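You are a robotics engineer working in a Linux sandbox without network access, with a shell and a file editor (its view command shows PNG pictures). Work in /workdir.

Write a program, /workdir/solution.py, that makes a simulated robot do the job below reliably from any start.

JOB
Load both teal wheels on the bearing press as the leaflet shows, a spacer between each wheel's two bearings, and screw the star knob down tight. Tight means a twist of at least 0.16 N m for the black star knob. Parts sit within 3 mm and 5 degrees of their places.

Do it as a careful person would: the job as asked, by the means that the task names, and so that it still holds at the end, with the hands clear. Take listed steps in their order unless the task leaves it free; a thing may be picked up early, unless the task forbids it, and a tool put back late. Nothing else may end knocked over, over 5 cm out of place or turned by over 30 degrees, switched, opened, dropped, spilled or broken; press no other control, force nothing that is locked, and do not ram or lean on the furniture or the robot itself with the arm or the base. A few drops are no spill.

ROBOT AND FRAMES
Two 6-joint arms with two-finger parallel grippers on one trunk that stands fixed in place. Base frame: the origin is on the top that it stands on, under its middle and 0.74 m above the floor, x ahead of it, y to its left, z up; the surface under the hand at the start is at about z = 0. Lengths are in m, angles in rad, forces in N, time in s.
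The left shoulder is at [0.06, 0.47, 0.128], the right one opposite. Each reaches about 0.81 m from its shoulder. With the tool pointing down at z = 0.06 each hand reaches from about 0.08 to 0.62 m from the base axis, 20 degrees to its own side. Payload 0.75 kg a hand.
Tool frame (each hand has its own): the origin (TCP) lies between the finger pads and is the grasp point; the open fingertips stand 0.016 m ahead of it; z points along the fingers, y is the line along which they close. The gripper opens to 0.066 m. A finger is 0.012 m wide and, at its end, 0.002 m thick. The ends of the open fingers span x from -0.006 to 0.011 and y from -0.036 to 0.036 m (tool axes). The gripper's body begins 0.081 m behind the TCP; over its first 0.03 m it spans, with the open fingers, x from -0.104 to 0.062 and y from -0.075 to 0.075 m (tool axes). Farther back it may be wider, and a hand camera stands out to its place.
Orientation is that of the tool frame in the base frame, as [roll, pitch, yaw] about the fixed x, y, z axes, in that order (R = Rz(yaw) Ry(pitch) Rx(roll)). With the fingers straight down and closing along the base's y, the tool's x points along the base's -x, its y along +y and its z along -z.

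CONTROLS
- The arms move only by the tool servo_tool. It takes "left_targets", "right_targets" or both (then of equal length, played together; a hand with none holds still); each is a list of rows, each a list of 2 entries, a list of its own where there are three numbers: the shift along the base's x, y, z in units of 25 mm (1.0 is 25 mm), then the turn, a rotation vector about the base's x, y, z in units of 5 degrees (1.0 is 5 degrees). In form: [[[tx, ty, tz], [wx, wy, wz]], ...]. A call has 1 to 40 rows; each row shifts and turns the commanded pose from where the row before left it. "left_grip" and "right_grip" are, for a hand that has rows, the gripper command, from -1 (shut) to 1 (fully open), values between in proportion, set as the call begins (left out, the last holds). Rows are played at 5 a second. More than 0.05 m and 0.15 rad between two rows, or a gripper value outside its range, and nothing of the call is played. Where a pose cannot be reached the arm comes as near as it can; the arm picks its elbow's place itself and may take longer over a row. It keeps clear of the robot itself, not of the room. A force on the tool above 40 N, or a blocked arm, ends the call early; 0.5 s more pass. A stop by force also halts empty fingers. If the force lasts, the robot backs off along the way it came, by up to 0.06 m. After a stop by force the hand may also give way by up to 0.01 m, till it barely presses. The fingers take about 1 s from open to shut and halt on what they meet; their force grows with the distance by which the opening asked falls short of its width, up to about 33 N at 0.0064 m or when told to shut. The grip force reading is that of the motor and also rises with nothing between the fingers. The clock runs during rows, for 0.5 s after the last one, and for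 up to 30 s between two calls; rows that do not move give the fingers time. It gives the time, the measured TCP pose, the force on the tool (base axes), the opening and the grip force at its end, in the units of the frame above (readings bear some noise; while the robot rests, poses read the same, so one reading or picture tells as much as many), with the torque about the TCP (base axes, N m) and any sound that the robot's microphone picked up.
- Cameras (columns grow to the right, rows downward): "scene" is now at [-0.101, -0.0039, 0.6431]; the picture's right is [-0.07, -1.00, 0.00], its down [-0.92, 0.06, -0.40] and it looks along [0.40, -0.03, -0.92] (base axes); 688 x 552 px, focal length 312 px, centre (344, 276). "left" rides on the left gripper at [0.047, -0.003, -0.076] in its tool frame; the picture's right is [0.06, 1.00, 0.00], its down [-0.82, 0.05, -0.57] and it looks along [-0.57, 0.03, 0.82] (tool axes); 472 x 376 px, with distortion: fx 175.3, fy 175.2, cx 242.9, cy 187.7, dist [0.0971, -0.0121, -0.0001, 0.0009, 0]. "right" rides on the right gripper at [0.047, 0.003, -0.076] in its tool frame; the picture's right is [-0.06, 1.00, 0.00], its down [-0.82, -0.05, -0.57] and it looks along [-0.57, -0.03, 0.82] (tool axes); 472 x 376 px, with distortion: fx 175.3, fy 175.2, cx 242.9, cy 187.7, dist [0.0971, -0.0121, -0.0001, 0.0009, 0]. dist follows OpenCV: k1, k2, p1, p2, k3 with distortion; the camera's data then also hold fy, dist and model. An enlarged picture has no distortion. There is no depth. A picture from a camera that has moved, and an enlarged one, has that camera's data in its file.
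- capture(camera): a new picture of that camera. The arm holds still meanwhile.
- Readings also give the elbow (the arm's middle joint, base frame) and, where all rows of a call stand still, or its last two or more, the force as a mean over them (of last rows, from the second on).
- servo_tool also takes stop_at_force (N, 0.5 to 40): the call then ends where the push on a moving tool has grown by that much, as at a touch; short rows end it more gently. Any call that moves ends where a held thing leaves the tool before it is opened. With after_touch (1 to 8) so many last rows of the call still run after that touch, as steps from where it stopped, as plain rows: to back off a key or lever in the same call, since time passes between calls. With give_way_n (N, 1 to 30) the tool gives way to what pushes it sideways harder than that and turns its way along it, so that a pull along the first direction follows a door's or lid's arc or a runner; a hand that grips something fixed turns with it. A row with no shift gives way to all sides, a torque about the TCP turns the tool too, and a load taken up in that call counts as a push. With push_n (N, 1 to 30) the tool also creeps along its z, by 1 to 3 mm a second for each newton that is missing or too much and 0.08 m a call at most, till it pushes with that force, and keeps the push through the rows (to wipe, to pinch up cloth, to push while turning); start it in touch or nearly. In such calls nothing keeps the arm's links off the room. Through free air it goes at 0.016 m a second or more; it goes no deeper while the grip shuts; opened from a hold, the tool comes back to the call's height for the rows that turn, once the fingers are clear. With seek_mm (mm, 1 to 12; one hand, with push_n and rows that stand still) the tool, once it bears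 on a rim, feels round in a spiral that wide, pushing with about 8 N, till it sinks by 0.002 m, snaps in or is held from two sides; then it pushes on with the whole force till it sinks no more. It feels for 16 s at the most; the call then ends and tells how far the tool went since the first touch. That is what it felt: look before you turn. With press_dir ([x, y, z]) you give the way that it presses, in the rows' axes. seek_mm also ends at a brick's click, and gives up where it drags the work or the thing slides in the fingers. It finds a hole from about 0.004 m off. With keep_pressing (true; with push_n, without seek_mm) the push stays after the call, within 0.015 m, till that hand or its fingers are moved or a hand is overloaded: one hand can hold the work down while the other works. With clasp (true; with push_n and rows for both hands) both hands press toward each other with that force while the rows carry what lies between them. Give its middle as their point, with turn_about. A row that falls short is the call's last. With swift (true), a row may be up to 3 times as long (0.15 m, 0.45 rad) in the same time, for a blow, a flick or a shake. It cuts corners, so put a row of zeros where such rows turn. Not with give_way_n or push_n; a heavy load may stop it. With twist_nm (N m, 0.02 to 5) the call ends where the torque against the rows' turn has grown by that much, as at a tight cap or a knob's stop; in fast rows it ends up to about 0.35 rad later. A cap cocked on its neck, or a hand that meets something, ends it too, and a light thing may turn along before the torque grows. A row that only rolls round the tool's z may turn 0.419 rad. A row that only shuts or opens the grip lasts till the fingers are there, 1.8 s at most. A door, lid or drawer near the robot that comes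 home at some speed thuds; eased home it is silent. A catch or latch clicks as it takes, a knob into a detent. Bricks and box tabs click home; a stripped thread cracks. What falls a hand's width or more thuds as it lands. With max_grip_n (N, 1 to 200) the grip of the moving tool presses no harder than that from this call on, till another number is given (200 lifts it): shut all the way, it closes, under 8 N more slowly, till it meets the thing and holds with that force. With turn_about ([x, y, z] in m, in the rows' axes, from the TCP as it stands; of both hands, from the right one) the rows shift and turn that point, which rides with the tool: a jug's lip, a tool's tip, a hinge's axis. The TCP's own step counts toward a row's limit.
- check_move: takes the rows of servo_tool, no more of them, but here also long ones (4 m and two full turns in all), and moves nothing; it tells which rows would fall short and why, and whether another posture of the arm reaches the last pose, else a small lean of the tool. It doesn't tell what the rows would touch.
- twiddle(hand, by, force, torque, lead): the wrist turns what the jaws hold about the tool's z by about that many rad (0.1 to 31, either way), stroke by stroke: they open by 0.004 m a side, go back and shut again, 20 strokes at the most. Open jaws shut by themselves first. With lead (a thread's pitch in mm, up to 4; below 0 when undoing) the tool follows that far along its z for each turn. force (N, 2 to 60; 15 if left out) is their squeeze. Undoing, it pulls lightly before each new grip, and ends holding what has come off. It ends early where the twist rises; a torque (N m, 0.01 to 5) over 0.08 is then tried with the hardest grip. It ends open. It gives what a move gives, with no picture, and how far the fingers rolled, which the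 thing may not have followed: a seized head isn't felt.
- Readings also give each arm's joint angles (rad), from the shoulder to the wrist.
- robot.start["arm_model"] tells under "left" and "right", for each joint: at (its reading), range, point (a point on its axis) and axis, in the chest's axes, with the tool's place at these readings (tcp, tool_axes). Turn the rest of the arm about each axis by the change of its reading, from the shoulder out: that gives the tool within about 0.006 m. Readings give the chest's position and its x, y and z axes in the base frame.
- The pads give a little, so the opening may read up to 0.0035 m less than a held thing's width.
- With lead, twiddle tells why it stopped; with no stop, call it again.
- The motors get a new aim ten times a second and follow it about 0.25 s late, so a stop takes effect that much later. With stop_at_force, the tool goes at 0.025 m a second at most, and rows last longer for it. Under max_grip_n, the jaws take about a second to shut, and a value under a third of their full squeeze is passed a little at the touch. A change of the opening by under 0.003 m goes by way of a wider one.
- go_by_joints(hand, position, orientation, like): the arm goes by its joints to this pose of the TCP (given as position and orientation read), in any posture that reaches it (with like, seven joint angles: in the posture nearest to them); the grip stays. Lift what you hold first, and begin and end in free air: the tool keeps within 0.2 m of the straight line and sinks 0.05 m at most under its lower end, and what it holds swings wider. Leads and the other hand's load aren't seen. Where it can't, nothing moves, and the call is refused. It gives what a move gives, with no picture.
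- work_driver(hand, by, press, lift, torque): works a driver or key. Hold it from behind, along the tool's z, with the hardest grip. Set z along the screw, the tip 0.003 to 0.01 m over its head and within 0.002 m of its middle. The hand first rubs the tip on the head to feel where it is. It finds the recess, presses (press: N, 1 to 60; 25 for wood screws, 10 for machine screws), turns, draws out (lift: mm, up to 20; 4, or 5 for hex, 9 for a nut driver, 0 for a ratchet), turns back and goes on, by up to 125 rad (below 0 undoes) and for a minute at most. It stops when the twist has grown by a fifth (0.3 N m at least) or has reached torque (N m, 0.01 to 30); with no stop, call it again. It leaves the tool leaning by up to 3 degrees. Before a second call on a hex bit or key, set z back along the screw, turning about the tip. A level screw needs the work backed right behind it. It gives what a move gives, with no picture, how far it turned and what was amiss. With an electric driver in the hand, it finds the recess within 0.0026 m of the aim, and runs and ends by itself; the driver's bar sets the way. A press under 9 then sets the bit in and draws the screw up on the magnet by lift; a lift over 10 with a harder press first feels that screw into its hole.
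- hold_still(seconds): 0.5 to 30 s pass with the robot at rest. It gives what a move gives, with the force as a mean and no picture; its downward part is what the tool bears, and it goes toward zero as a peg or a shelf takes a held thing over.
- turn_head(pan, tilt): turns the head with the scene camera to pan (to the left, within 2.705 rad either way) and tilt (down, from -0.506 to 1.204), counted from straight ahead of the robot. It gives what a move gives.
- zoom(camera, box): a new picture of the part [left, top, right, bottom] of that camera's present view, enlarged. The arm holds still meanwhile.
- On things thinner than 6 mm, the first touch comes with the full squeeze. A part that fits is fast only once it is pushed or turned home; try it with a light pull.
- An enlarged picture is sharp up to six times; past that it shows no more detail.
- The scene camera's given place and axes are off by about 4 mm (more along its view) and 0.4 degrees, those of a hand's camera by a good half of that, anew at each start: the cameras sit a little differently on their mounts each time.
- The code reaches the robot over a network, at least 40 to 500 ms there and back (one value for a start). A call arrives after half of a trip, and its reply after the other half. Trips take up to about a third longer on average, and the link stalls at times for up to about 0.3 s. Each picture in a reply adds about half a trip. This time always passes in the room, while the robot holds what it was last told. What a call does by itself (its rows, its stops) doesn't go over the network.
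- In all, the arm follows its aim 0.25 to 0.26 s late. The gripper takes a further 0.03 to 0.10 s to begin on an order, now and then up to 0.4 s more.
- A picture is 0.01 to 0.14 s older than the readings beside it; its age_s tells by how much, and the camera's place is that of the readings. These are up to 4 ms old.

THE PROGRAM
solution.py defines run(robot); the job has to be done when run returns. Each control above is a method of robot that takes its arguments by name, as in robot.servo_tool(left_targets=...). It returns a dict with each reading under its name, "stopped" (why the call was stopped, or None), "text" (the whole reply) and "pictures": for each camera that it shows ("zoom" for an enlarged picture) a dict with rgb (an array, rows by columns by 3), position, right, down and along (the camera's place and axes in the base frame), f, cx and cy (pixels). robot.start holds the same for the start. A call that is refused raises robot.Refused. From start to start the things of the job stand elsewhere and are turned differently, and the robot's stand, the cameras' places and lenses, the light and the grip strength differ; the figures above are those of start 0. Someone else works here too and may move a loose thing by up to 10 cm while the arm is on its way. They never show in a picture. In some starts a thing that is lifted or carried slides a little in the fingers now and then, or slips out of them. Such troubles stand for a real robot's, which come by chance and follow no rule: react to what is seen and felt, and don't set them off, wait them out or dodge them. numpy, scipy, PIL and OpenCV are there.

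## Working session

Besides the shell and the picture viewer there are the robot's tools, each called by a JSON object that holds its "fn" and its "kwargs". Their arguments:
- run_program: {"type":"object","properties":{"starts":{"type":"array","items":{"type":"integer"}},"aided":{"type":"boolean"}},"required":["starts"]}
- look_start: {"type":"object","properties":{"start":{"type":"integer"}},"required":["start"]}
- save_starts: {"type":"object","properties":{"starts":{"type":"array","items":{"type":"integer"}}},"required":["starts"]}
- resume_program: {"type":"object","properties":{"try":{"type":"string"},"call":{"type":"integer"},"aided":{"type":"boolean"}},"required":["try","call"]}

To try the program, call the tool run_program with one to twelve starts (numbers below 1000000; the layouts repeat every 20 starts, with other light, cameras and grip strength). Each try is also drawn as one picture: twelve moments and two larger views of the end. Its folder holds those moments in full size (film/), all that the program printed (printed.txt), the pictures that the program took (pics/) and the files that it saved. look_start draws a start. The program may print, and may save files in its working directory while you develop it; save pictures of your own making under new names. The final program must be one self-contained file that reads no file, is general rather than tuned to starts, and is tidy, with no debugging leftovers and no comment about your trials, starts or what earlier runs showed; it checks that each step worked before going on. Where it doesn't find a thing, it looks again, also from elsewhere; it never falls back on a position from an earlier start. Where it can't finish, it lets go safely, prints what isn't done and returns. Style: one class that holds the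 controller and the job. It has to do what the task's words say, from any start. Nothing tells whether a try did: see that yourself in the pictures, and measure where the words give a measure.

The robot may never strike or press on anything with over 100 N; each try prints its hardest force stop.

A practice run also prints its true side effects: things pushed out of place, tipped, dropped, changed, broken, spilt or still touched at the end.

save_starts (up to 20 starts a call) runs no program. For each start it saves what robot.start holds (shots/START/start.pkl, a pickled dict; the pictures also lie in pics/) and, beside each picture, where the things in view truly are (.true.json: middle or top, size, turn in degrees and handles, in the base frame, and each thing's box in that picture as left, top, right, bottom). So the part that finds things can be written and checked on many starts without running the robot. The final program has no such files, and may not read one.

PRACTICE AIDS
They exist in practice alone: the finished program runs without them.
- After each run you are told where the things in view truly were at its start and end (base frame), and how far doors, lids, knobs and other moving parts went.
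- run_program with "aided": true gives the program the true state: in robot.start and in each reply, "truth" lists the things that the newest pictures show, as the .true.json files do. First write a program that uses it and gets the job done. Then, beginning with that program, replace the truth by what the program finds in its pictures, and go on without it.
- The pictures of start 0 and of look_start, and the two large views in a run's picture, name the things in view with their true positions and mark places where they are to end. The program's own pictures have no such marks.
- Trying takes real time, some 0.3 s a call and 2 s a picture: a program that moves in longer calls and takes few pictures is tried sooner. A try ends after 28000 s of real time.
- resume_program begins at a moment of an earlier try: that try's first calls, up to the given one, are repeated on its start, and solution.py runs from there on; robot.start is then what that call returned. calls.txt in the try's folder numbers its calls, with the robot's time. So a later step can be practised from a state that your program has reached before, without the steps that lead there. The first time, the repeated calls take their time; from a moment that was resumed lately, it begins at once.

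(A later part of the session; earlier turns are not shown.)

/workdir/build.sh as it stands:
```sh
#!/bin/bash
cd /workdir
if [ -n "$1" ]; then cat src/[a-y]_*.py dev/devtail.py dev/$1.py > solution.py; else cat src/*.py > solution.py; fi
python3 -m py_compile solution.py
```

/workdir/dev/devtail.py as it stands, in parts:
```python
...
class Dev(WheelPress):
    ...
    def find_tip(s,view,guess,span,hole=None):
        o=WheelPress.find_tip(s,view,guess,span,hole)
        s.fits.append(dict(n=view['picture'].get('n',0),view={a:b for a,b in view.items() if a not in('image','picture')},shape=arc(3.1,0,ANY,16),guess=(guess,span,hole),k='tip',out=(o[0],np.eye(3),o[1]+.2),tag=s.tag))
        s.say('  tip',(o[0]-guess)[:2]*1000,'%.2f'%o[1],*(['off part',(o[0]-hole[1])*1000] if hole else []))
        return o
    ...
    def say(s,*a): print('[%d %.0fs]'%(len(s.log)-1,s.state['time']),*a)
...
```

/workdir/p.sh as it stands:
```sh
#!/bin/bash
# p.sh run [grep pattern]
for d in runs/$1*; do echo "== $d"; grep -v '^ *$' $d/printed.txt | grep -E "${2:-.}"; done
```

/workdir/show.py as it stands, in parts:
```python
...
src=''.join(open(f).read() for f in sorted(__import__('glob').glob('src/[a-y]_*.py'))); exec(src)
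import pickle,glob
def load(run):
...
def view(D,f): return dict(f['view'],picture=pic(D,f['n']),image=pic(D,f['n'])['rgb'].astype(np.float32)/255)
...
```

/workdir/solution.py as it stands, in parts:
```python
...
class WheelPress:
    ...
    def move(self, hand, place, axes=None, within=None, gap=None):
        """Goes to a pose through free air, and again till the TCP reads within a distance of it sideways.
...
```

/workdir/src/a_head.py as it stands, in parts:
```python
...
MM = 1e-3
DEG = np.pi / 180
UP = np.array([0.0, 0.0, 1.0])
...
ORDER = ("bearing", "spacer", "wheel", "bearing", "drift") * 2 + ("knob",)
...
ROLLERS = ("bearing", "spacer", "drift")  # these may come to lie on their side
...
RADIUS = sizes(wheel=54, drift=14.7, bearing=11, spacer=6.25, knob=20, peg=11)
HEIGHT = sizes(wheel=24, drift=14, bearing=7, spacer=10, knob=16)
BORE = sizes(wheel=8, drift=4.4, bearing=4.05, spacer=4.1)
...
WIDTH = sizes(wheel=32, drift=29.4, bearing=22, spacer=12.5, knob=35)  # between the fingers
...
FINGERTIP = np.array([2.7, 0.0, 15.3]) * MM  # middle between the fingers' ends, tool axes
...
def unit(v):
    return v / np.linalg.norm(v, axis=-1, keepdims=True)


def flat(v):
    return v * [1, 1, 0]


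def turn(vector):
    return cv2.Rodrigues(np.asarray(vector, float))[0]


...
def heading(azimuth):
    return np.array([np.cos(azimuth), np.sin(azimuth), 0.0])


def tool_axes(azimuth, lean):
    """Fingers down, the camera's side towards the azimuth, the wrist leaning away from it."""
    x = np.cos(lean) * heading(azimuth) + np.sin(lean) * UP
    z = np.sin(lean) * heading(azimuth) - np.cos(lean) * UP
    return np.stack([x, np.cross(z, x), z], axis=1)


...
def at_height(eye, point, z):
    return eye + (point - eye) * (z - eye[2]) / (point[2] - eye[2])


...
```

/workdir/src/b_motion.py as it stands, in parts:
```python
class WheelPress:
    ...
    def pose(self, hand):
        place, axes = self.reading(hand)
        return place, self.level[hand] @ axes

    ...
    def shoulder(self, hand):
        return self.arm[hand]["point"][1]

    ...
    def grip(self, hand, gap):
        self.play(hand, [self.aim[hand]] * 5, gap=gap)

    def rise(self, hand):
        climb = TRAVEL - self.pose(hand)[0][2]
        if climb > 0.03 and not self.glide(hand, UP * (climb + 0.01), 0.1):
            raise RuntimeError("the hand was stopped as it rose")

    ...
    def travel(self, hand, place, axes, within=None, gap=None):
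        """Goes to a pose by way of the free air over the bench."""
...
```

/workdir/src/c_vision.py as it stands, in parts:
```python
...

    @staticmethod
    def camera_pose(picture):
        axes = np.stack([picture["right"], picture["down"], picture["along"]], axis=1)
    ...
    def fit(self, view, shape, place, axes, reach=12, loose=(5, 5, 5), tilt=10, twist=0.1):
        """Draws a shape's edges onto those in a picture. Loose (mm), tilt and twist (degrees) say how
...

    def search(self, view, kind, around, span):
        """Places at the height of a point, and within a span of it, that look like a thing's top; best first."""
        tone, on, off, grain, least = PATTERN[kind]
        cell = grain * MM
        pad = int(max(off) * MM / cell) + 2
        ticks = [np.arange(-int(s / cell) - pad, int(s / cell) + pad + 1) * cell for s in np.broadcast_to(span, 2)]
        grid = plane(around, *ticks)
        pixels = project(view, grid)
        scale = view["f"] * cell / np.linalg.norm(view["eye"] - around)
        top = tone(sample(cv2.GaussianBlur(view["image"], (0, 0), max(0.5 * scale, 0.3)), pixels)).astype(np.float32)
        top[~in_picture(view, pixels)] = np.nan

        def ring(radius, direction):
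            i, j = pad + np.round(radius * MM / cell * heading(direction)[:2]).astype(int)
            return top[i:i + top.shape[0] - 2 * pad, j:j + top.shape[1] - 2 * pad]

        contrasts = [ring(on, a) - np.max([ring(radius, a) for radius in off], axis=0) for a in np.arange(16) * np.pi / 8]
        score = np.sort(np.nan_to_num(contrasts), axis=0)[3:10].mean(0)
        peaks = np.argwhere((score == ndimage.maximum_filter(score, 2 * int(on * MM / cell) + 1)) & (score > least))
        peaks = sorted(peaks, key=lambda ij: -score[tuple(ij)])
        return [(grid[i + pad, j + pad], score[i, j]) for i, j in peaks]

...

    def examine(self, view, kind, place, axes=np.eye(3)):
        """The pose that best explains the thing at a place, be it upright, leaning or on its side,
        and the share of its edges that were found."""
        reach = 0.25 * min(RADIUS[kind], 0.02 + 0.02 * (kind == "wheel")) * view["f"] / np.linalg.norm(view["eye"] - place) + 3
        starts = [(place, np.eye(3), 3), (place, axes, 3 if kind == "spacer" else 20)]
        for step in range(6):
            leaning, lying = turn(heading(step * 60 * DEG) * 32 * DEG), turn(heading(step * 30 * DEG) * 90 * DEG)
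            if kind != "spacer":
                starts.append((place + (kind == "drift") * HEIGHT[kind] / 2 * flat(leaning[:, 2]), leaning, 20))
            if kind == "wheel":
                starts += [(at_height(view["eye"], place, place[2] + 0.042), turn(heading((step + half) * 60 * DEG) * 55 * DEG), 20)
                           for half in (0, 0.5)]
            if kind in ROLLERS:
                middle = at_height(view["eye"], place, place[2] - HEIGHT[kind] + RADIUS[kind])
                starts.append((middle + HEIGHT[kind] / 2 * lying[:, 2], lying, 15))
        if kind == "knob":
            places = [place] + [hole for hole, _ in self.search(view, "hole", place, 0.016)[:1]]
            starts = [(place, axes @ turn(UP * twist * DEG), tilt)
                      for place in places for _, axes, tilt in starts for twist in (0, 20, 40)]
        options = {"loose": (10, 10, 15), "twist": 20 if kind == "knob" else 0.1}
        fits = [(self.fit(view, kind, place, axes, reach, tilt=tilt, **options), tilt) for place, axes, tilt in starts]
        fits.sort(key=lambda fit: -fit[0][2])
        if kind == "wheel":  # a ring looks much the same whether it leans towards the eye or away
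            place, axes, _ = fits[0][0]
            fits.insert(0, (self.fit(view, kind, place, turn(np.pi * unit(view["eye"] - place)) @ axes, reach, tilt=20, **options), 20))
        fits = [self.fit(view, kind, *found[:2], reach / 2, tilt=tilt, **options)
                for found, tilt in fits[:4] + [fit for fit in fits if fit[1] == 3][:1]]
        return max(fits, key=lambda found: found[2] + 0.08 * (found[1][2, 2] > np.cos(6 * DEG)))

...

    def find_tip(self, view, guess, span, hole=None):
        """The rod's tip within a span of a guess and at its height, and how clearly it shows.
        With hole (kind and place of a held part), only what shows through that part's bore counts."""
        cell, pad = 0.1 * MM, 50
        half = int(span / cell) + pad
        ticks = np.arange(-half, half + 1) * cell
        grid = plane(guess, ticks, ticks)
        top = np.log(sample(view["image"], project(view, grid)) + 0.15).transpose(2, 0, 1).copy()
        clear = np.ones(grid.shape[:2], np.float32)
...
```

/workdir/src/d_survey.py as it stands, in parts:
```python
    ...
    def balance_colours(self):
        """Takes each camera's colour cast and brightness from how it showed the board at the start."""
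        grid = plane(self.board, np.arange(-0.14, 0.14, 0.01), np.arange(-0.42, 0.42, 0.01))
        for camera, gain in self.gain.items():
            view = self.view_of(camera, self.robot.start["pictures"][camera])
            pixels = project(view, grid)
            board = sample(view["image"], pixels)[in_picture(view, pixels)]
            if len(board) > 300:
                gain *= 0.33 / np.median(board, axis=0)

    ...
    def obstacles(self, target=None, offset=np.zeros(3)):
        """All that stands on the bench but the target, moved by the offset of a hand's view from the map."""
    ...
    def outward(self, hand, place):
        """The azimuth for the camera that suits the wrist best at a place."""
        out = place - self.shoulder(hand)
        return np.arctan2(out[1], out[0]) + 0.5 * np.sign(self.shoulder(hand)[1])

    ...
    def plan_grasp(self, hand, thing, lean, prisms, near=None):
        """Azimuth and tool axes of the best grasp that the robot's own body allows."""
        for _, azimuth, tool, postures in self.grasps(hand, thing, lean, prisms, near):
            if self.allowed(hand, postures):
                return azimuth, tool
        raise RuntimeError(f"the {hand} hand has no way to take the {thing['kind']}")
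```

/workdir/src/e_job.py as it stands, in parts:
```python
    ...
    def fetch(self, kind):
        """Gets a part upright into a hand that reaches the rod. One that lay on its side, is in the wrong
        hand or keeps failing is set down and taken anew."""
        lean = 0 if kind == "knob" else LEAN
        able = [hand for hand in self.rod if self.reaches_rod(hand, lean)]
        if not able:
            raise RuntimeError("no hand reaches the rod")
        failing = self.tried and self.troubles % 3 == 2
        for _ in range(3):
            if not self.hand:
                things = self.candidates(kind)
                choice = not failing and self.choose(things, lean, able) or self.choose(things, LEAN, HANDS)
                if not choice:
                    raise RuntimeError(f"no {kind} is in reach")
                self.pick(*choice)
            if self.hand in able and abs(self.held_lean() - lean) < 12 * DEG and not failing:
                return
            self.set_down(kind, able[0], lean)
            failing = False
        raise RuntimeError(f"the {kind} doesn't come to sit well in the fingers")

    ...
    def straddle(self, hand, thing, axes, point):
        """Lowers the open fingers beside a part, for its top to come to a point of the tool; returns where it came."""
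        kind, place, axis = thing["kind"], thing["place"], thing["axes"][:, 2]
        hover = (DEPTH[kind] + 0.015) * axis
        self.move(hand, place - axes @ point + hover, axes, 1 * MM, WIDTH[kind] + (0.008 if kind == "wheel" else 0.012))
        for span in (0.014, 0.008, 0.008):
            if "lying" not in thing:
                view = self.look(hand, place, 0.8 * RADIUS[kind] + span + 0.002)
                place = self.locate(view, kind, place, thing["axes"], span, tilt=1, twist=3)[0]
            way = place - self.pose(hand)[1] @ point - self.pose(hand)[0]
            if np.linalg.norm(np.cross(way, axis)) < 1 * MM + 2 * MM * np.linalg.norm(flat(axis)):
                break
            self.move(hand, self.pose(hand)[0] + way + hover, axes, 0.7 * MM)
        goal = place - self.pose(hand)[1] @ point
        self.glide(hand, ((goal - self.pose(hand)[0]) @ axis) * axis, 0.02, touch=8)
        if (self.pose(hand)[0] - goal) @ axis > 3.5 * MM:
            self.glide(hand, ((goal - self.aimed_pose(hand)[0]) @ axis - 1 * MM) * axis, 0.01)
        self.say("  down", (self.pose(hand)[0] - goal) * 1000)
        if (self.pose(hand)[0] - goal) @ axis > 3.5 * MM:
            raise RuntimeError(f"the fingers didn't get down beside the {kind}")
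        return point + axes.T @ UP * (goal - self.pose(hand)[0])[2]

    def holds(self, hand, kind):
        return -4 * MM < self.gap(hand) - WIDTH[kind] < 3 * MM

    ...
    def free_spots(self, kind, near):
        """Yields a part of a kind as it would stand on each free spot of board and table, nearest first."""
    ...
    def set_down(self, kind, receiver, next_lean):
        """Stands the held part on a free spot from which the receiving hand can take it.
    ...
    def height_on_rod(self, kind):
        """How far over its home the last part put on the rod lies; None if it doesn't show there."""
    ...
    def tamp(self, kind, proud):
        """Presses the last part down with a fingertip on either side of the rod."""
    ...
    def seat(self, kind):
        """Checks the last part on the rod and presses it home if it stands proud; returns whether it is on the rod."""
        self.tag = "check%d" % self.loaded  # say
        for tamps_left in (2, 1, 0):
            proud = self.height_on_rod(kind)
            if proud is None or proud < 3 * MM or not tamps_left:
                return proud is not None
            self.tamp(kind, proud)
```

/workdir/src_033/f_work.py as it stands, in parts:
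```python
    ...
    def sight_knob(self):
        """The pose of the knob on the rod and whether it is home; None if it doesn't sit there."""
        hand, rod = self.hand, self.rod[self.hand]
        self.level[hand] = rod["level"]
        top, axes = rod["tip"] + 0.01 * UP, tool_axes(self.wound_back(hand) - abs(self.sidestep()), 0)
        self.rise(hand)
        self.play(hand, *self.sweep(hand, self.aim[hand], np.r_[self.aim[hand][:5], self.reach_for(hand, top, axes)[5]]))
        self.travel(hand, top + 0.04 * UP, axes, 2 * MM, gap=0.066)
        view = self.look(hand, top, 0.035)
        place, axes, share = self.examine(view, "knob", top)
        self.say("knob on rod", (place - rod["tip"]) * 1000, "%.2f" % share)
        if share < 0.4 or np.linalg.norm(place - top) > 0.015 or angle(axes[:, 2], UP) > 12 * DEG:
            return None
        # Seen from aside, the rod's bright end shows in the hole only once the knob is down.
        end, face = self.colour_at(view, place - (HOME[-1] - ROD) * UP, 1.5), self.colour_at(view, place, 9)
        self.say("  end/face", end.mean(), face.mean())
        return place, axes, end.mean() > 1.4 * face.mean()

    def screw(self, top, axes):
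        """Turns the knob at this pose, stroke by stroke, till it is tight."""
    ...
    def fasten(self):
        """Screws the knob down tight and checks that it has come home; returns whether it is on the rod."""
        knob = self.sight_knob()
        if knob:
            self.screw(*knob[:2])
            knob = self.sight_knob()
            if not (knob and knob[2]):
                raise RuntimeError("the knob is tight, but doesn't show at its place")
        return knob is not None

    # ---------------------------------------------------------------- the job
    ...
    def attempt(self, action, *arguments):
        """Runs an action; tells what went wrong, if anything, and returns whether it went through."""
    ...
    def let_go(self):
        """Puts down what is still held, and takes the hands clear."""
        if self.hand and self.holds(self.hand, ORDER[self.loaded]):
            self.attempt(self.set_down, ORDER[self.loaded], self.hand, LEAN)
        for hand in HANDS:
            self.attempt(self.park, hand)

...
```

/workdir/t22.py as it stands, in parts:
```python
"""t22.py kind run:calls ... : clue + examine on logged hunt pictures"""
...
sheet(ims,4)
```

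View /workdir/m.png

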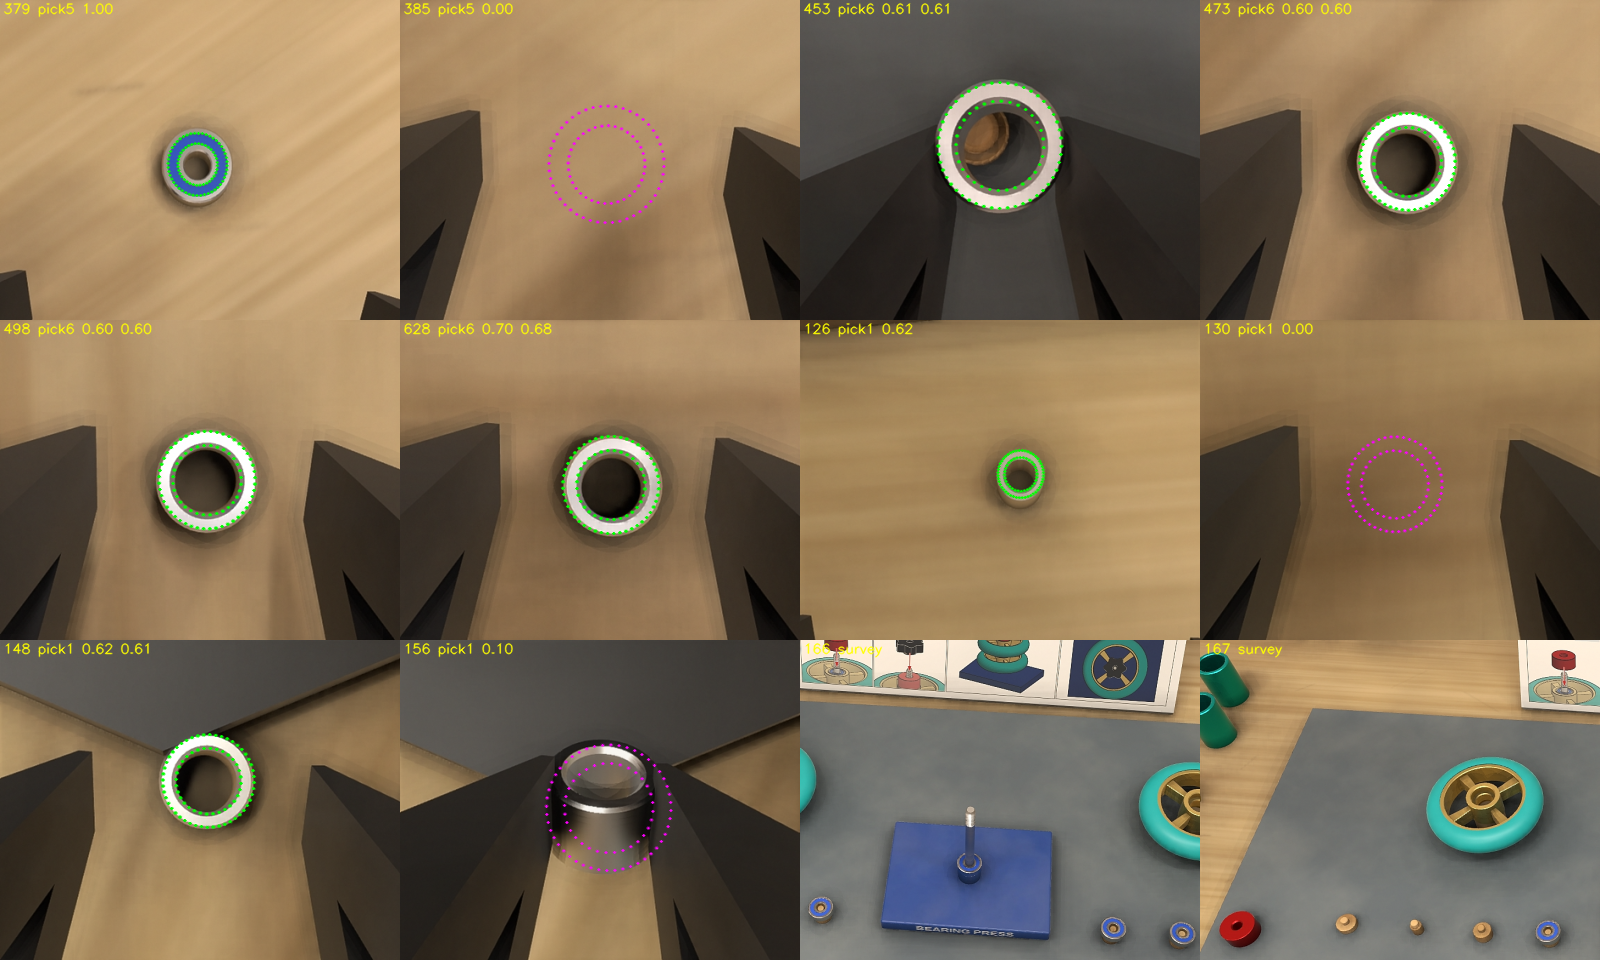

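```bash
cd /workdir && python3 - <<'E'
def sub(f,a,b):
    s=open(f).read(); assert s.count(a)==1,(f,a,s.count(a)); open(f,'w').write(s.replace(a,b))
sub('src/e_job.py','''        failing = self.tried and self.troubles % 3 == 2
''','''        failing = bool(self.tried) and self.troubles % 3 == 2
''')
sub('src/e_job.py','''            self.set_down(kind, able[0], lean)
''','''            self.set_down(kind, self.hand if self.hand in able else able[0], lean)
''')
sub('src/e_job.py','''        if (self.pose(hand)[0] - goal) @ axis > 3.5 * MM:
            raise RuntimeError(f"the fingers didn't get down beside the {kind}")
        return point + axes.T @ UP * (goal - self.pose(hand)[0])[2]
''','''        short = (self.pose(hand)[0] - goal) @ axis
        if short > (7.5 if kind == "spacer" or "lying" in thing else 3.5) * MM:  # their floor may be higher than thought
            raise RuntimeError(f"the fingers didn't get down beside the {kind}")
        return point - axes.T @ axis * min(short, 1.5 * MM)
''')
sub('src/f_work.py','''        knob = self.sight_knob()
        if knob:
            self.screw(*knob[:2])
            knob = self.sight_knob()
            if not (knob and knob[2]):
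                raise RuntimeError("the knob is tight, but doesn't show at its place")
        return knob is not None
''','''        before = self.sight_knob()
        if before:
            self.screw(*before[:2])
            after = self.sight_knob()
            if not after or not after[2] and (before[0] - after[0])[2] < 5 * MM:
                raise RuntimeError("the knob is tight, but hasn't come down to its place")
        return before is not None
''')
sub('src/f_work.py','end.mean() > 1.4 * face.mean()','end.mean() > 1.3 * face.mean()')
sub('src/f_work.py','''"""The pose of the knob on the rod and whether it is home; None if it doesn't sit there."""''','''"""The pose of the knob on the rod and whether the rod's end shows in it; None if it doesn't sit there."""''')
E
cat dev/x11.py; cat > dev/x13.py <<'E'
def experiment(g):
    """lays the first spacer and drift on their side before they are loaded"""
    fetch=Dev.fetch; done=set()
    def f(s,kind):
        fetch(s,kind)
        if kind in('spacer','drift') and s.loaded not in done:
            done.add(s.loaded); hand=s.hand; side=np.sign(s.shoulder(hand)[1])
            rng=np.random.default_rng(int(s.state['left_position'][0]*1e4)+s.loaded)
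            spot=next(s.free_spots('wheel',[rng.uniform(.15,.35),side*rng.uniform(.15,.33),0]))['place']
            axes=tool_axes(s.outward(hand,spot)+rng.uniform(-.5,.5),-36*DEG)
            s.travel(hand,spot+[0,0,.012],axes,4*MM); s.grip(hand,.066); s.rise(hand); s.grip(hand,0)
            s.say('DROP',kind,spot*1000)
            raise RuntimeError('laid down')
    Dev.fetch=f
    while g.loaded<7 and g.troubles<7:
        mapped = (g.loaded and not g.troubles) or g.attempt(g.review)
        if mapped and g.attempt(g.load, ORDER[g.loaded]):
            g.loaded += 1
            g.hand, g.left_at, g.tried, g.phantoms, g.troubles = None, None, [], [], 0
        else:
            g.troubles += 1
            if g.hand and g.left_at is None and not g.holds(g.hand, ORDER[g.loaded]):
                g.left_at = g.pose(g.hand)[0]
    g.let_go(); g.say('END',g.loaded)
E
./build.sh x13
```

```text
def experiment(g):
    rng=np.random.default_rng(int(g.state['left_position'][0]*1e4))
    g.review()
    for hand in HANDS:
        g.park(HANDS[hand=='left']); g.sight_rod(hand)
    for kind in ('spacer','bearing','drift','bearing','spacer','knob','drift','bearing','wheel'):
        try:
            g.pick(*g.choose(kind,LEAN,HANDS),LEAN); hand=g.hand; g.tried=[]
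            g.rise(hand)
            here,axes=g.aimed_pose(hand)
            to=np.r_[(g.press['place']+rng.uniform(-.08,.08,3))[:2],here[2]]
            axes=tool_axes(g.outward(hand,to),LEAN)
            mid=here+(to-here)*rng.uniform(0.1,0.7)
            g.travel(hand,mid,axes)
            on=mid+0.1*unit(to-here)
            g.follow(hand,np.linspace(mid,on,4)[1:],axes,gap=0.066)
            g.say('DROP',kind,mid*1000)
            g.hand=None
        except Exception as e: g.say('ERR',kind,e); g.hand=None
    old=g.things
    g.review()
    truth=g.call('capture',camera='scene')['truth']
    for t in truth:
        kind=next((k for k in ('spacer','drift','knob','sealed','stunt') if k in t['name']),None)
        if not kind: continue
        p=np.array(t['centre'])
        if min(np.linalg.norm(p-np.array(u['centre'])) for u in g.robot.start['truth'] if u['name']==t['name'])<0.003: continue
        hand='left' if p[1]>0 else 'right'
        try:
            g.park(HANDS[hand=='left'])
            tool=tool_axes(g.outward(hand,p),LEAN)
            spot=p-tool@FINGERTIP+0.12*UP
            g.tag='look'
            g.travel(hand,spot,tool,4*MM,gap=0.066)
            g.look(hand,p,0.05+0.03*(kind=='stunt')); g.log[-1][2]['true']=t
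            g.say('LOOK',kind,p*1000,t['tilt'],t['yaw'])
        except Exception as e: g.say('ERR',kind,p*1000,t['tilt'],e)
```

{"fn": "run_program", "kwargs": {"starts": [0,7]}}

```text
start 0: the program ran to its end; ended at 782 s after 432 calls; force stops 0; side effects: none; picture: runs/037_start0/film.png
truly, at the start (base frame, m): bearing press middle [0.251, -0.02, 0.071], turned -90.0 degrees; blue sealed bearing middle [0.206, 0.11, 0.026], turned -90.0 degrees; bearing spacer middle [0.206, 0.23, 0.027], turned -90.0 degrees; teal stunt wheel middle [0.331, 0.19, 0.042], turned -90.0 degrees; blue sealed bearing middle [0.206, 0.17, 0.026], turned -90.0 degrees; red press drift middle [0.179, 0.271, 0.019], turned -61.0 degrees; blue sealed bearing middle [0.206, -0.15, 0.026], turned -90.0 degrees; bearing spacer middle [0.206, -0.27, 0.027], turned -90.0 degrees; teal stunt wheel middle [0.331, -0.23, 0.042], turned -90.0 degrees; blue sealed bearing middle [0.206, -0.21, 0.026], turned -90.0 degrees; red press drift middle [0.108, -0.29, 0.007], turned 45.0 degrees; black star knob middle [0.281, -0.34, 0.026], turned -90.0 degrees; wheel press kit board middle [0.311, -0.02, 0.018], turned -90.0 degrees; wheel press leaflet middle [0.582, -0.056, 0.133], turned -91.0 degrees; threadlock dropper middle [0.326, -0.56, 0.039], turned 90.0 degrees; purple stunt peg middle [0.416, -0.56, 0.025], turned 90.0 degrees
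truly, at the end (base frame, m): bearing press middle [0.251, -0.02, 0.071], turned -90.0 degrees; blue sealed bearing middle [0.206, 0.11, 0.026], turned -90.0 degrees; bearing spacer middle [0.251, -0.02, 0.092], turned 66.0 degrees; teal stunt wheel middle [0.331, 0.19, 0.042], turned -90.0 degrees; blue sealed bearing middle [0.251, -0.02, 0.062], turned -93.0 degrees; red press drift middle [0.179, 0.271, 0.019], turned -61.0 degrees; blue sealed bearing middle [0.251, -0.02, 0.083], turned -88.0 degrees; teal stunt wheel middle [0.251, -0.02, 0.054], turned -49.0 degrees; blue sealed bearing middle [0.251, -0.02, 0.046], turned -71.0 degrees; red press drift middle [0.251, -0.02, 0.073], turned 118.0 degrees; black star knob middle [0.281, -0.34, 0.026], turned -90.0 degrees; lube dropper middle [0.326, 0.51, 0.039], turned 90.0 degrees; threadlock dropper middle [0.326, -0.56, 0.039], turned 90.0 degrees; teal stunt peg middle [0.416, 0.51, 0.025], turned 90.0 degrees; paste pot middle [0.226, 0.515, 0.021], turned -100.0 degrees; purple stunt peg middle [0.416, -0.56, 0.025], turned 90.0 degrees
  tip [-0.1 -0.3] 0.78
[431 777s] on rod spacer [-0.66  1.54  3.76] 0.64 ray -1.2
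[432 782s] END 7

start 7: the program ran to its end; ended at 836 s after 476 calls; force stops 0; side effects: none; picture: runs/037_start7/film.png
truly, at the start (base frame, m): bearing press middle [0.297, -0.013, 0.071], turned -27.0 degrees; blue sealed bearing middle [0.244, 0.101, 0.026], turned -91.0 degrees; bearing spacer middle [0.246, 0.221, 0.027], turned -91.0 degrees; teal stunt wheel middle [0.37, 0.18, 0.042], turned -91.0 degrees; blue sealed bearing middle [0.245, 0.161, 0.026], turned -91.0 degrees; red press drift middle [0.198, 0.147, 0.019], turned 108.0 degrees; blue sealed bearing middle [0.242, -0.159, 0.026], turned -91.0 degrees; bearing spacer middle [0.241, -0.279, 0.027], turned -91.0 degrees; teal stunt wheel middle [0.366, -0.24, 0.042], turned -91.0 degrees; blue sealed bearing middle [0.241, -0.219, 0.026], turned -91.0 degrees; red press drift middle [0.334, -0.418, 0.019], turned -79.0 degrees; black star knob middle [0.315, -0.35, 0.026], turned -91.0 degrees; wheel press kit board middle [0.348, -0.03, 0.018], turned -91.0 degrees; wheel press leaflet middle [0.625, -0.011, 0.133], turned -90.0 degrees
truly, at the end (base frame, m): bearing press middle [0.297, -0.013, 0.071], turned -27.0 degrees; blue sealed bearing middle [0.244, 0.101, 0.026], turned -91.0 degrees; bearing spacer middle [0.297, -0.013, 0.092], turned 170.0 degrees; teal stunt wheel middle [0.37, 0.18, 0.042], turned -91.0 degrees; blue sealed bearing middle [0.297, -0.013, 0.062], turned -103.0 degrees; red press drift middle [0.297, -0.012, 0.073], turned 117.0 degrees; blue sealed bearing middle [0.297, -0.013, 0.083], turned -91.0 degrees; teal stunt wheel middle [0.297, -0.013, 0.054], turned -53.0 degrees; blue sealed bearing middle [0.297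, -0.013, 0.046], turned -76.0 degrees; red press drift middle [0.334, -0.418, 0.019], turned -79.0 degrees; black star knob middle [0.315, -0.35, 0.026], turned -91.0 degrees; lube dropper middle [0.376, 0.51, 0.039], turned 90.0 degrees; paste pot middle [0.276, 0.515, 0.021], turned -100.0 degrees; threadlock dropper middle [0.376, -0.56, 0.039], turned 90.0 degrees; grease pot middle [0.276, -0.555, 0.023], turned -100.0 degrees; teal stunt peg middle [0.466, 0.51, 0.025], turned 90.0 degrees
  tip [ 3.  -0.3] 0.78
[475 832s] on rod spacer [-1.77  2.32  6.07] 0.64 ray -3.0
[476 836s] END 7
```

```bash
cd /workdir; ./p.sh 037 'TROUBLE|SET DOWN|FOUND|DROP|True$|^\S+ \S+ ---|examine (spacer|drift)|down|release at (1[5-9]|[2-9][0-9])|entered [-0-4]\.' | grep -v -E "bearing|wheel" | cut -c1-150
```

```text
== runs/037_start0
[37 74s]   down [-0.07 -0.54  0.24]
[54 102s] --- spacer right [ 212.  -275.5   32. ] tilt [0. 0.]
[58 111s]   examine spacer [ 199.93 -263.56   34.42] tilt [-1.77  1.13] 0.75
[66 123s]   down [ 0.28 -0.14  0.14]
[75 143s] DROP spacer [ 385. -360.   36.]
Step 2: laid down.
[75 143s] TROUBLE laid down
[91 166s]   examine spacer [ 393.46 -365.29    6.2 ] tilt [ 50.48 -27.01] 0.90
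[91 166s] FOUND {'kind': 'spacer', 'place': array([ 0.39, -0.36,  0.03]), 'lying': True, 'axes': array([[ 0.88,  0.47,  0.  ],
[91 166s] --- spacer right [ 393.82 -369.74   26.92] tilt [0. 0.]
[95 172s]   examine spacer [ 389.93 -358.06    6.28] tilt [ 50.12 -26.94] 0.92
[96 172s]   az -28 True
[98 177s]   down [ 0.19 -0.18 -0.96]
[102 184s] SET DOWN [ 185. -300.   22.] lean -33
[109 210s] --- spacer right [ 185. -300.   22.] tilt [ 0. -0.]
[115 228s]   examine spacer [ 179.49 -292.65   23.81] tilt [0.46 5.06] 0.74
[121 236s]   down [-0.55  0.64  0.49]
[159 303s]   down [-0.26  0.25  1.04]
[192 364s]   down [-0.75  0.78  0.96]
[231 433s] --- drift right [ 109.6  -292.55   22.  ] tilt [-2.86  2.59]
[239 453s]   examine drift [ 100.2  -282.61   12.78] tilt [-0.07  0.02] 0.90
[245 461s]   down [ 0.28  0.28 -0.25]
[249 468s] TROUBLE a pose is out of the arm's reach
[279 517s]   down [0.25 0.65 0.79]
[298 546s] --- spacer left [209.5 231.5  32. ] tilt [0. 0.]
[303 559s]   examine spacer [209.57 240.23  32.08] tilt [-1.9   1.39] 0.64
[307 564s]   down [-1.12  0.5  -0.9 ]
[316 585s] DROP spacer [285. 330.  36.]
Step 7: laid down.
[316 585s] TROUBLE laid down
[332 606s]   examine spacer [286.84 339.55  20.27] tilt [51.96 23.19] 0.85
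[332 606s] FOUND {'kind': 'spacer', 'place': array([0.28, 0.34, 0.02]), 'lying': True, 'axes': array([[ 0.91, -0.41,  0.  ],
[332 606s] --- spacer left [281.58 326.49  23.86] tilt [0. 0.]
[336 611s]   examine spacer [296.11 345.94   3.78] tilt [51.  23.1] 0.87
[337 611s]   az 24 True
[339 616s]   down [-0.55 -1.02  0.48]
[343 623s] SET DOWN [235. 360.  22.] lean -33
[348 637s] --- spacer left [235. 360.  22.] tilt [-0. -0.]
[355 651s]   examine spacer [241.19 368.28  25.42] tilt [0.33 0.9 ] 0.57
[362 661s]   down [-0.64 -0.38 -0.29]
[364 664s] TROUBLE the fingers didn't close on the spacer
[373 669s] --- spacer left [244.5 362.   32. ] tilt [0. 0.]
[379 688s]   examine spacer [242.97 365.73  24.87] tilt [0.59 0.11] 0.61
[385 696s]   down [-0.39 -0.47  3.29]
[390 703s] SET DOWN [110. 240.  10.] lean 27
[395 719s] --- spacer left [110. 240.  10.] tilt [-0. -0.]
[399 725s]   examine spacer [112.06 239.6   10.43] tilt [-3.86  2.81] 0.65
[405 733s]   down [-0.85 -0.1   2.99]
== runs/037_start7
[42 80s]   down [-0.32  0.04  1.77]
[68 124s] --- spacer right [ 243.5 -278.5   32. ] tilt [0. 0.]
[72 134s]   examine spacer [ 236.65 -275.41   33.82] tilt [-0.37  5.01] 0.72
[78 141s]   down [0.29 0.81 1.7 ]
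[82 148s] TROUBLE a pose is out of the arm's reach
[137 239s]   down [0.59 0.5  1.66]
[186 323s]   down [-0.03  0.23  1.12]
[205 352s] --- drift left [202.44 149.19  22.  ] tilt [-2.08 -0.88]
[209 360s]   examine drift [183.86 133.65  29.37] tilt [ 1.9  -0.29] 0.92
[217 372s]   down [-0.13 -0.93 -0.02]
[226 392s] DROP drift [110. 180.  24.]
Step 5: laid down.
[226 392s] TROUBLE laid down
[238 410s] --- drift left [101.1  206.51  22.  ] tilt [-2.32 -1.58]
[242 419s]   examine drift [ 81.13 196.04  13.94] tilt [ 2.47 -0.71] 0.97
[251 432s]   down [-0.12 -0.43 -0.84]
[292 504s]   down [-0.02 -0.12 -0.38]
[322 555s] --- spacer left [247.5 221.5  32. ] tilt [0. 0.]
[327 567s]   examine spacer [237.04 208.24  37.42] tilt [-0.93  3.64] 0.62
[340 586s]   down [-0.52  0.53  0.84]
[349 606s] DROP spacer [110. 120.  24.]
Step 7: laid down.
[349 606s] TROUBLE laid down
[365 627s]   examine spacer [108.84 118.04 -25.3 ] tilt [38.35 42.29] 0.83
[365 627s] FOUND {'kind': 'spacer', 'place': array([0.1 , 0.12, 0.01]), 'lying': True, 'axes': array([[ 0.67, -0.74,  0.  ],
[365 627s] --- spacer left [110.51 132.51  14.47] tilt [0. 0.]
[371 642s]   examine spacer [125.52 129.     4.  ] tilt [ 42.35 -37.44] 0.70
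[378 660s]   examine spacer [104.15 118.91  -8.8 ] tilt [38.69 41.42] 0.83
[385 677s]   examine spacer [123.67 127.92   5.76] tilt [ 42.71 -36.75] 0.68
[386 677s] TROUBLE the looks at the spacer don't agree
[401 702s]   examine spacer [113.59 117.29   2.87] tilt [ 43.48 -37.29] 0.80
[401 702s] FOUND {'kind': 'spacer', 'place': array([0.11, 0.12, 0.01]), 'lying': True, 'axes': array([[ 0.76,  0.65,  0.  ],
[401 702s] --- spacer left [117.48 136.52  14.47] tilt [0. 0.]
[405 707s]   examine spacer [100.69 117.22  12.18] tilt [ 40.71 -40.09] 0.85
[406 707s]   az -45 True
[409 715s]   down [-0.23  0.05 -0.68]
[413 722s] SET DOWN [235. 330.  22.] lean -33
[418 737s] --- spacer left [235. 330.  22.] tilt [ 0. -0.]
[424 749s]   examine spacer [231.96 315.53  25.92] tilt [-2.29  1.43] 0.64
[436 767s]   down [-0.17  0.07  1.37]
[452 798s] entered 2.8 aim [-0.29  0.64]
```

```bash
cd /workdir && python3 - <<'E'
def sub(f,a,b):
    s=open(f).read(); assert s.count(a)==1,(f,a,s.count(a)); open(f,'w').write(s.replace(a,b))
sub('src/e_job.py','''        for tamps_left in (2, 1, 0):
            proud = self.height_on_rod(kind)
            if proud is None or proud < 3 * MM or not tamps_left:
                return proud is not None
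            self.tamp(kind, proud)''','''        for tamps_left in (2, 1, 0):
            proud = self.height_on_rod(kind)
            if proud is None or proud < 3 * MM:
                return proud is not None
            if tamps_left:
                self.tamp(kind, proud)
        print(f"The {kind} stays {proud / MM:.0f} mm proud; the knob will have to press it home.")
        return True''')
E
cat > build.sh <<'E'
#!/bin/bash
cd /workdir
if [ -n "$1" ]; then cat src/[a-y]_*.py dev/devtail.py dev/$1.py > solution.py
else cat src/*.py | grep -v -E '^\s*self\.say\(|# say$' > solution.py; fi
python3 -m py_compile solution.py
E
./build.sh; wc solution.py; awk 'length>125' solution.py | cut -c1-200; python3 -m pyflakes solution.py 2>&1 | head -3; grep -n -E "say|tag" solution.py; python3 - <<'E'
import ast,re
s=open('/workdir/solution.py').read(); t=ast.parse(s)
names=[n.name for n in ast.walk(t) if isinstance(n,ast.FunctionDef)]+[x.id for n in t.body if isinstance(n,ast.Assign) for x in n.targets if isinstance(x,ast.Name)]
print('unused:',[n for n in names if len(re.findall(r'\b'+n+r'\b',s))<2])
for f in ast.walk(t):
    if isinstance(f,ast.FunctionDef):
        st={n.id for n in ast.walk(f) if isinstance(n,ast.Name) and isinstance(n.ctx,ast.Store)}|{a.arg for a in f.args.args}
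        ld={n.id for n in ast.walk(f) if isinstance(n,ast.Name) and isinstance(n.ctx,ast.Load)}
        if st-ld-{'_'}: print(f.name,st-ld-{'_'})
E
```

```text
 1378  9707 76083 solution.py
                weight = np.clip(strength / faint, 0, 1) ** 2 * np.clip(1 - ((offset - effect @ step) / width) ** 2, 0, 1) ** 2
        reach = 0.25 * min(RADIUS[kind], 0.02 + 0.02 * (kind == "wheel")) * view["f"] / np.linalg.norm(view["eye"] - place) + 3
                starts += [(at_height(view["eye"], place, place[2] + 0.042), turn(heading((step + half) * 60 * DEG) * 55 * DEG), 20)
            fits.insert(0, (self.fit(view, kind, place, turn(np.pi * unit(view["eye"] - place)) @ axes, reach, tilt=20, **options), 20))
        corners = np.array([[11.1, y + 7.6, 0.3], [7.55, y + 2.2, 15.3], [7.55, y, 15.3], [-2.15, y, 15.3], [-6.9, y + 1.3, 0.3]])
        start, count = {"wheel": (own + np.pi / 4, 4), "knob": (own, 6)}.get(kind, (own, 2) if "lying" in thing else (near, 24))
        failed = [azimuth for who, where, azimuth in self.tried if who == hand and np.linalg.norm(flat(where - place)) < 0.025]
                azimuth, axes = self.plan_grasp(hand, seen, lean, self.obstacles(thing, seen["place"] - thing["place"]), azimuth)
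        self.move(hand, tip + 0.012 * UP - axes @ FINGERTIP, axes, 0.7 * MM, max(WIDTH[kind] / 2 + BORE[kind] - 1 * MM, 0.011))
python3.13: No module named pyflakes
501:        """Draws a shape's edges onto those in a picture. Loose (mm), tilt and twist (degrees) say how
unused: ['run', '__init__']
search {'self'}
find_tip {'self'}
balance_colours {'gain'}
```

```bash
cd /workdir && python3 - <<'E'
def sub(f,a,b):
    s=open(f).read(); assert s.count(a)==1,(f,a,s.count(a)); open(f,'w').write(s.replace(a,b))
V='src/c_vision.py'
sub(V,'''                weight = np.clip(strength / faint, 0, 1) ** 2 * np.clip(1 - ((offset - effect @ step) / width) ** 2, 0, 1) ** 2
''','''                agreement = np.clip(1 - ((offset - effect @ step) / width) ** 2, 0, 1)
                weight = (np.clip(strength / faint, 0, 1) * agreement) ** 2
''')
s=open(V).read(); a=s.index('    def examine('); b=s.index('    @staticmethod\n    def colour_at')
s=s[:a]+'''    def ways_to_lie(self, view, kind, place, axes):
        """Poses to start from for a thing that shows at a place, each with how far (degrees) it may tilt from there."""
        eye = view["eye"]
        poses = [(place, np.eye(3), 3), (place, axes, 3 if kind == "spacer" else 20)]
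        for step in range(6):
            leaning, lying = turn(heading(step * 60 * DEG) * 32 * DEG), turn(heading(step * 30 * DEG) * 90 * DEG)
            if kind != "spacer":
                poses.append((place + (kind == "drift") * HEIGHT[kind] / 2 * flat(leaning[:, 2]), leaning, 20))
            if kind in ROLLERS:
                middle = at_height(eye, place, place[2] - HEIGHT[kind] + RADIUS[kind])
                poses.append((middle + HEIGHT[kind] / 2 * lying[:, 2], lying, 15))
        if kind == "wheel":
            propped = at_height(eye, place, place[2] + 0.042)
            poses += [(propped, turn(heading(step * 30 * DEG) * 55 * DEG), 20) for step in range(12)]
        if kind == "knob":
            places = [place] + [hole for hole, _ in self.search(view, "hole", place, 0.016)[:1]]
            poses = [(place, axes @ turn(UP * twist * DEG), tilt)
                     for place in places for _, axes, tilt in poses for twist in (0, 20, 40)]
        return poses

    def examine(self, view, kind, place, axes=np.eye(3)):
        """The pose that best explains the thing at a place, be it upright, leaning or on its side,
        and the share of its edges that were found."""
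        size = min(RADIUS[kind], 0.04 if kind == "wheel" else 0.02)
        reach = 0.25 * size * view["f"] / np.linalg.norm(view["eye"] - place) + 3
        options = {"loose": (10, 10, 15), "twist": 20 if kind == "knob" else 0.1}
        fits = [(self.fit(view, kind, place, axes, reach, tilt=tilt, **options), tilt)
                for place, axes, tilt in self.ways_to_lie(view, kind, place, axes)]
        fits.sort(key=lambda fit: -fit[0][2])
        if kind == "wheel":  # a ring looks much the same whether it leans towards the eye or away
            place, axes, _ = fits[0][0]
            mirrored = turn(np.pi * unit(view["eye"] - place)) @ axes
            fits.insert(0, (self.fit(view, kind, place, mirrored, reach, tilt=20, **options), 20))
        fits = [self.fit(view, kind, *found[:2], reach / 2, tilt=tilt, **options)
                for found, tilt in fits[:4] + [fit for fit in fits if fit[1] == 3][:1]]
        return max(fits, key=lambda found: found[2] + 0.08 * (found[1][2, 2] > np.cos(6 * DEG)))

'''+s[b:]
open(V,'w').write(s)
sub(V,'''        corners = np.array([[11.1, y + 7.6, 0.3], [7.55, y + 2.2, 15.3], [7.55, y, 15.3], [-2.15, y, 15.3], [-6.9, y + 1.3, 0.3]])
''','''        corners = np.array([[11.1, y + 7.6, 0.3], [7.55, y + 2.2, 15.3], [7.55, y, 15.3],
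                            [-2.15, y, 15.3], [-6.9, y + 1.3, 0.3]])
''')
sub(V,'    def search(self, view,','    @staticmethod\n    def search(view,')
sub(V,'    def find_tip(self, view,','    @staticmethod\n    def find_tip(view,')
sub('dev/devtail.py','WheelPress.find_tip(s,view','WheelPress.find_tip(view')
S='src/d_survey.py'
sub(S,'''        for camera, gain in self.gain.items():''','''        for camera in self.gain:''')
sub(S,'''                gain *= 0.33''','''                self.gain[camera] *= 0.33''')
sub(S,'''        start, count = {"wheel": (own + np.pi / 4, 4), "knob": (own, 6)}.get(kind, (own, 2) if "lying" in thing else (near, 24))
''','''        round_part = (own, 2) if "lying" in thing else (near, 24)
        start, count = {"wheel": (own + np.pi / 4, 4), "knob": (own, 6)}.get(kind, round_part)
''')
sub(S,'''if who == hand and np.linalg.norm(flat(where - place)) < 0.025]''','''if who == hand and apart(where, place) < 0.025]''')
sub('src/e_job.py','''                azimuth, axes = self.plan_grasp(hand, seen, lean, self.obstacles(thing, seen["place"] - thing["place"]), azimuth)
''','''                prisms = self.obstacles(thing, seen["place"] - thing["place"])
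                azimuth, axes = self.plan_grasp(hand, seen, lean, prisms, azimuth)
''')
sub('src/e_job.py','''        self.move(hand, tip + 0.012 * UP - axes @ FINGERTIP, axes, 0.7 * MM, max(WIDTH[kind] / 2 + BORE[kind] - 1 * MM, 0.011))
''','''        gap = max(WIDTH[kind] / 2 + BORE[kind] - 1 * MM, 0.011)
        self.move(hand, tip + 0.012 * UP - axes @ FINGERTIP, axes, 0.7 * MM, gap)
''')
sub('src/a_head.py','''def turn(vector):''','''def apart(a, b):
    """The level distance between two places."""
    return np.linalg.norm(flat(a - b))


def turn(vector):''')
import re,glob
for f in glob.glob('src/*.py'):
    s=open(f).read()
    s2=re.sub(r'np\.linalg\.norm\(flat\(([\w\.\[\]"\(\)]+) - ([\w\.\[\]"]+(?:\(hand\))?)\)\)',lambda m:m[0] if m[1]=='a' else f'apart({m[1]}, {m[2]})',s)
    open(f,'w').write(s2)
E
./build.sh; grep -n "apart(\|norm(flat" solution.py | cut -c1-170; python3 t22.py wheel 033_start2:147 2>&1 | tail -3
```

```text
81:def apart(a, b):
83:    return np.linalg.norm(flat(a - b))
124:    return apart(place, thing["place"]) < RADIUS[thing["kind"]] + margin
360:            if np.linalg.norm(flat(miss)) < within and abs(miss[2]) < within + 1.5 * MM:
678:            if not self.missing(kind) or any(apart(place, other) < 0.015 for other in self.phantoms):
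800:        failed = [azimuth for who, where, azimuth in self.tried if who == hand and apart(where, place) < 0.025]
810:            choices.append((cost + 10 * apart(place, self.shoulder(hand)), azimuth, tool, tcp))
922:        return [min(things, key=lambda thing: apart(thing["place"], self.left_at))]
1028:            if np.linalg.norm(np.cross(way, axis)) < 1 * MM + 2 * MM * np.linalg.norm(flat(axis)):
1150:            if np.linalg.norm(flat(tip + over - part)) < 0.8 * MM:
1213:        return proud if share > 0.4 and apart(on_axis, tip) < 2 * MM and proud > -6 * MM else None
1265:            if self.holds(hand, "knob") and (went[2] < -2 * MM or np.linalg.norm(flat(went)) < 1.5 * MM):
                                     ~~~~~~~~~^^^^^^^^^^^^^^^
  File "<string>", line 433, in view_of
AttributeError: 'WheelPress' object has no attribute 'gain'
```

```bash
cd /workdir && sed -i "s/^import pickle,glob/import pickle,glob\nWheelPress.gain={c:np.ones(3,np.float32) for c in ('scene','left','right')}/" show.py && python3 t22.py wheel 033_start2:147,144 2>&1 | tail -3; sed -i 's/if np.linalg.norm(flat(tip + over - part)) < 0.8/if apart(tip + over, part) < 0.8/' src/e_job.py; ./build.sh x8
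```

```text
147 clue [289.4  56.3  36. ] 0.14 -> [282.9  66.1  81.4] tilt 65 az 149 0.94
144 clue [302.1  44.4  36. ] 0.24 -> [297.5  55.9  62.2] tilt 45 az -34 0.38
144 clue [310.1  62.4  36. ] 0.21 -> [283.6  67.3  81.4] tilt 65 az 149 0.99
```

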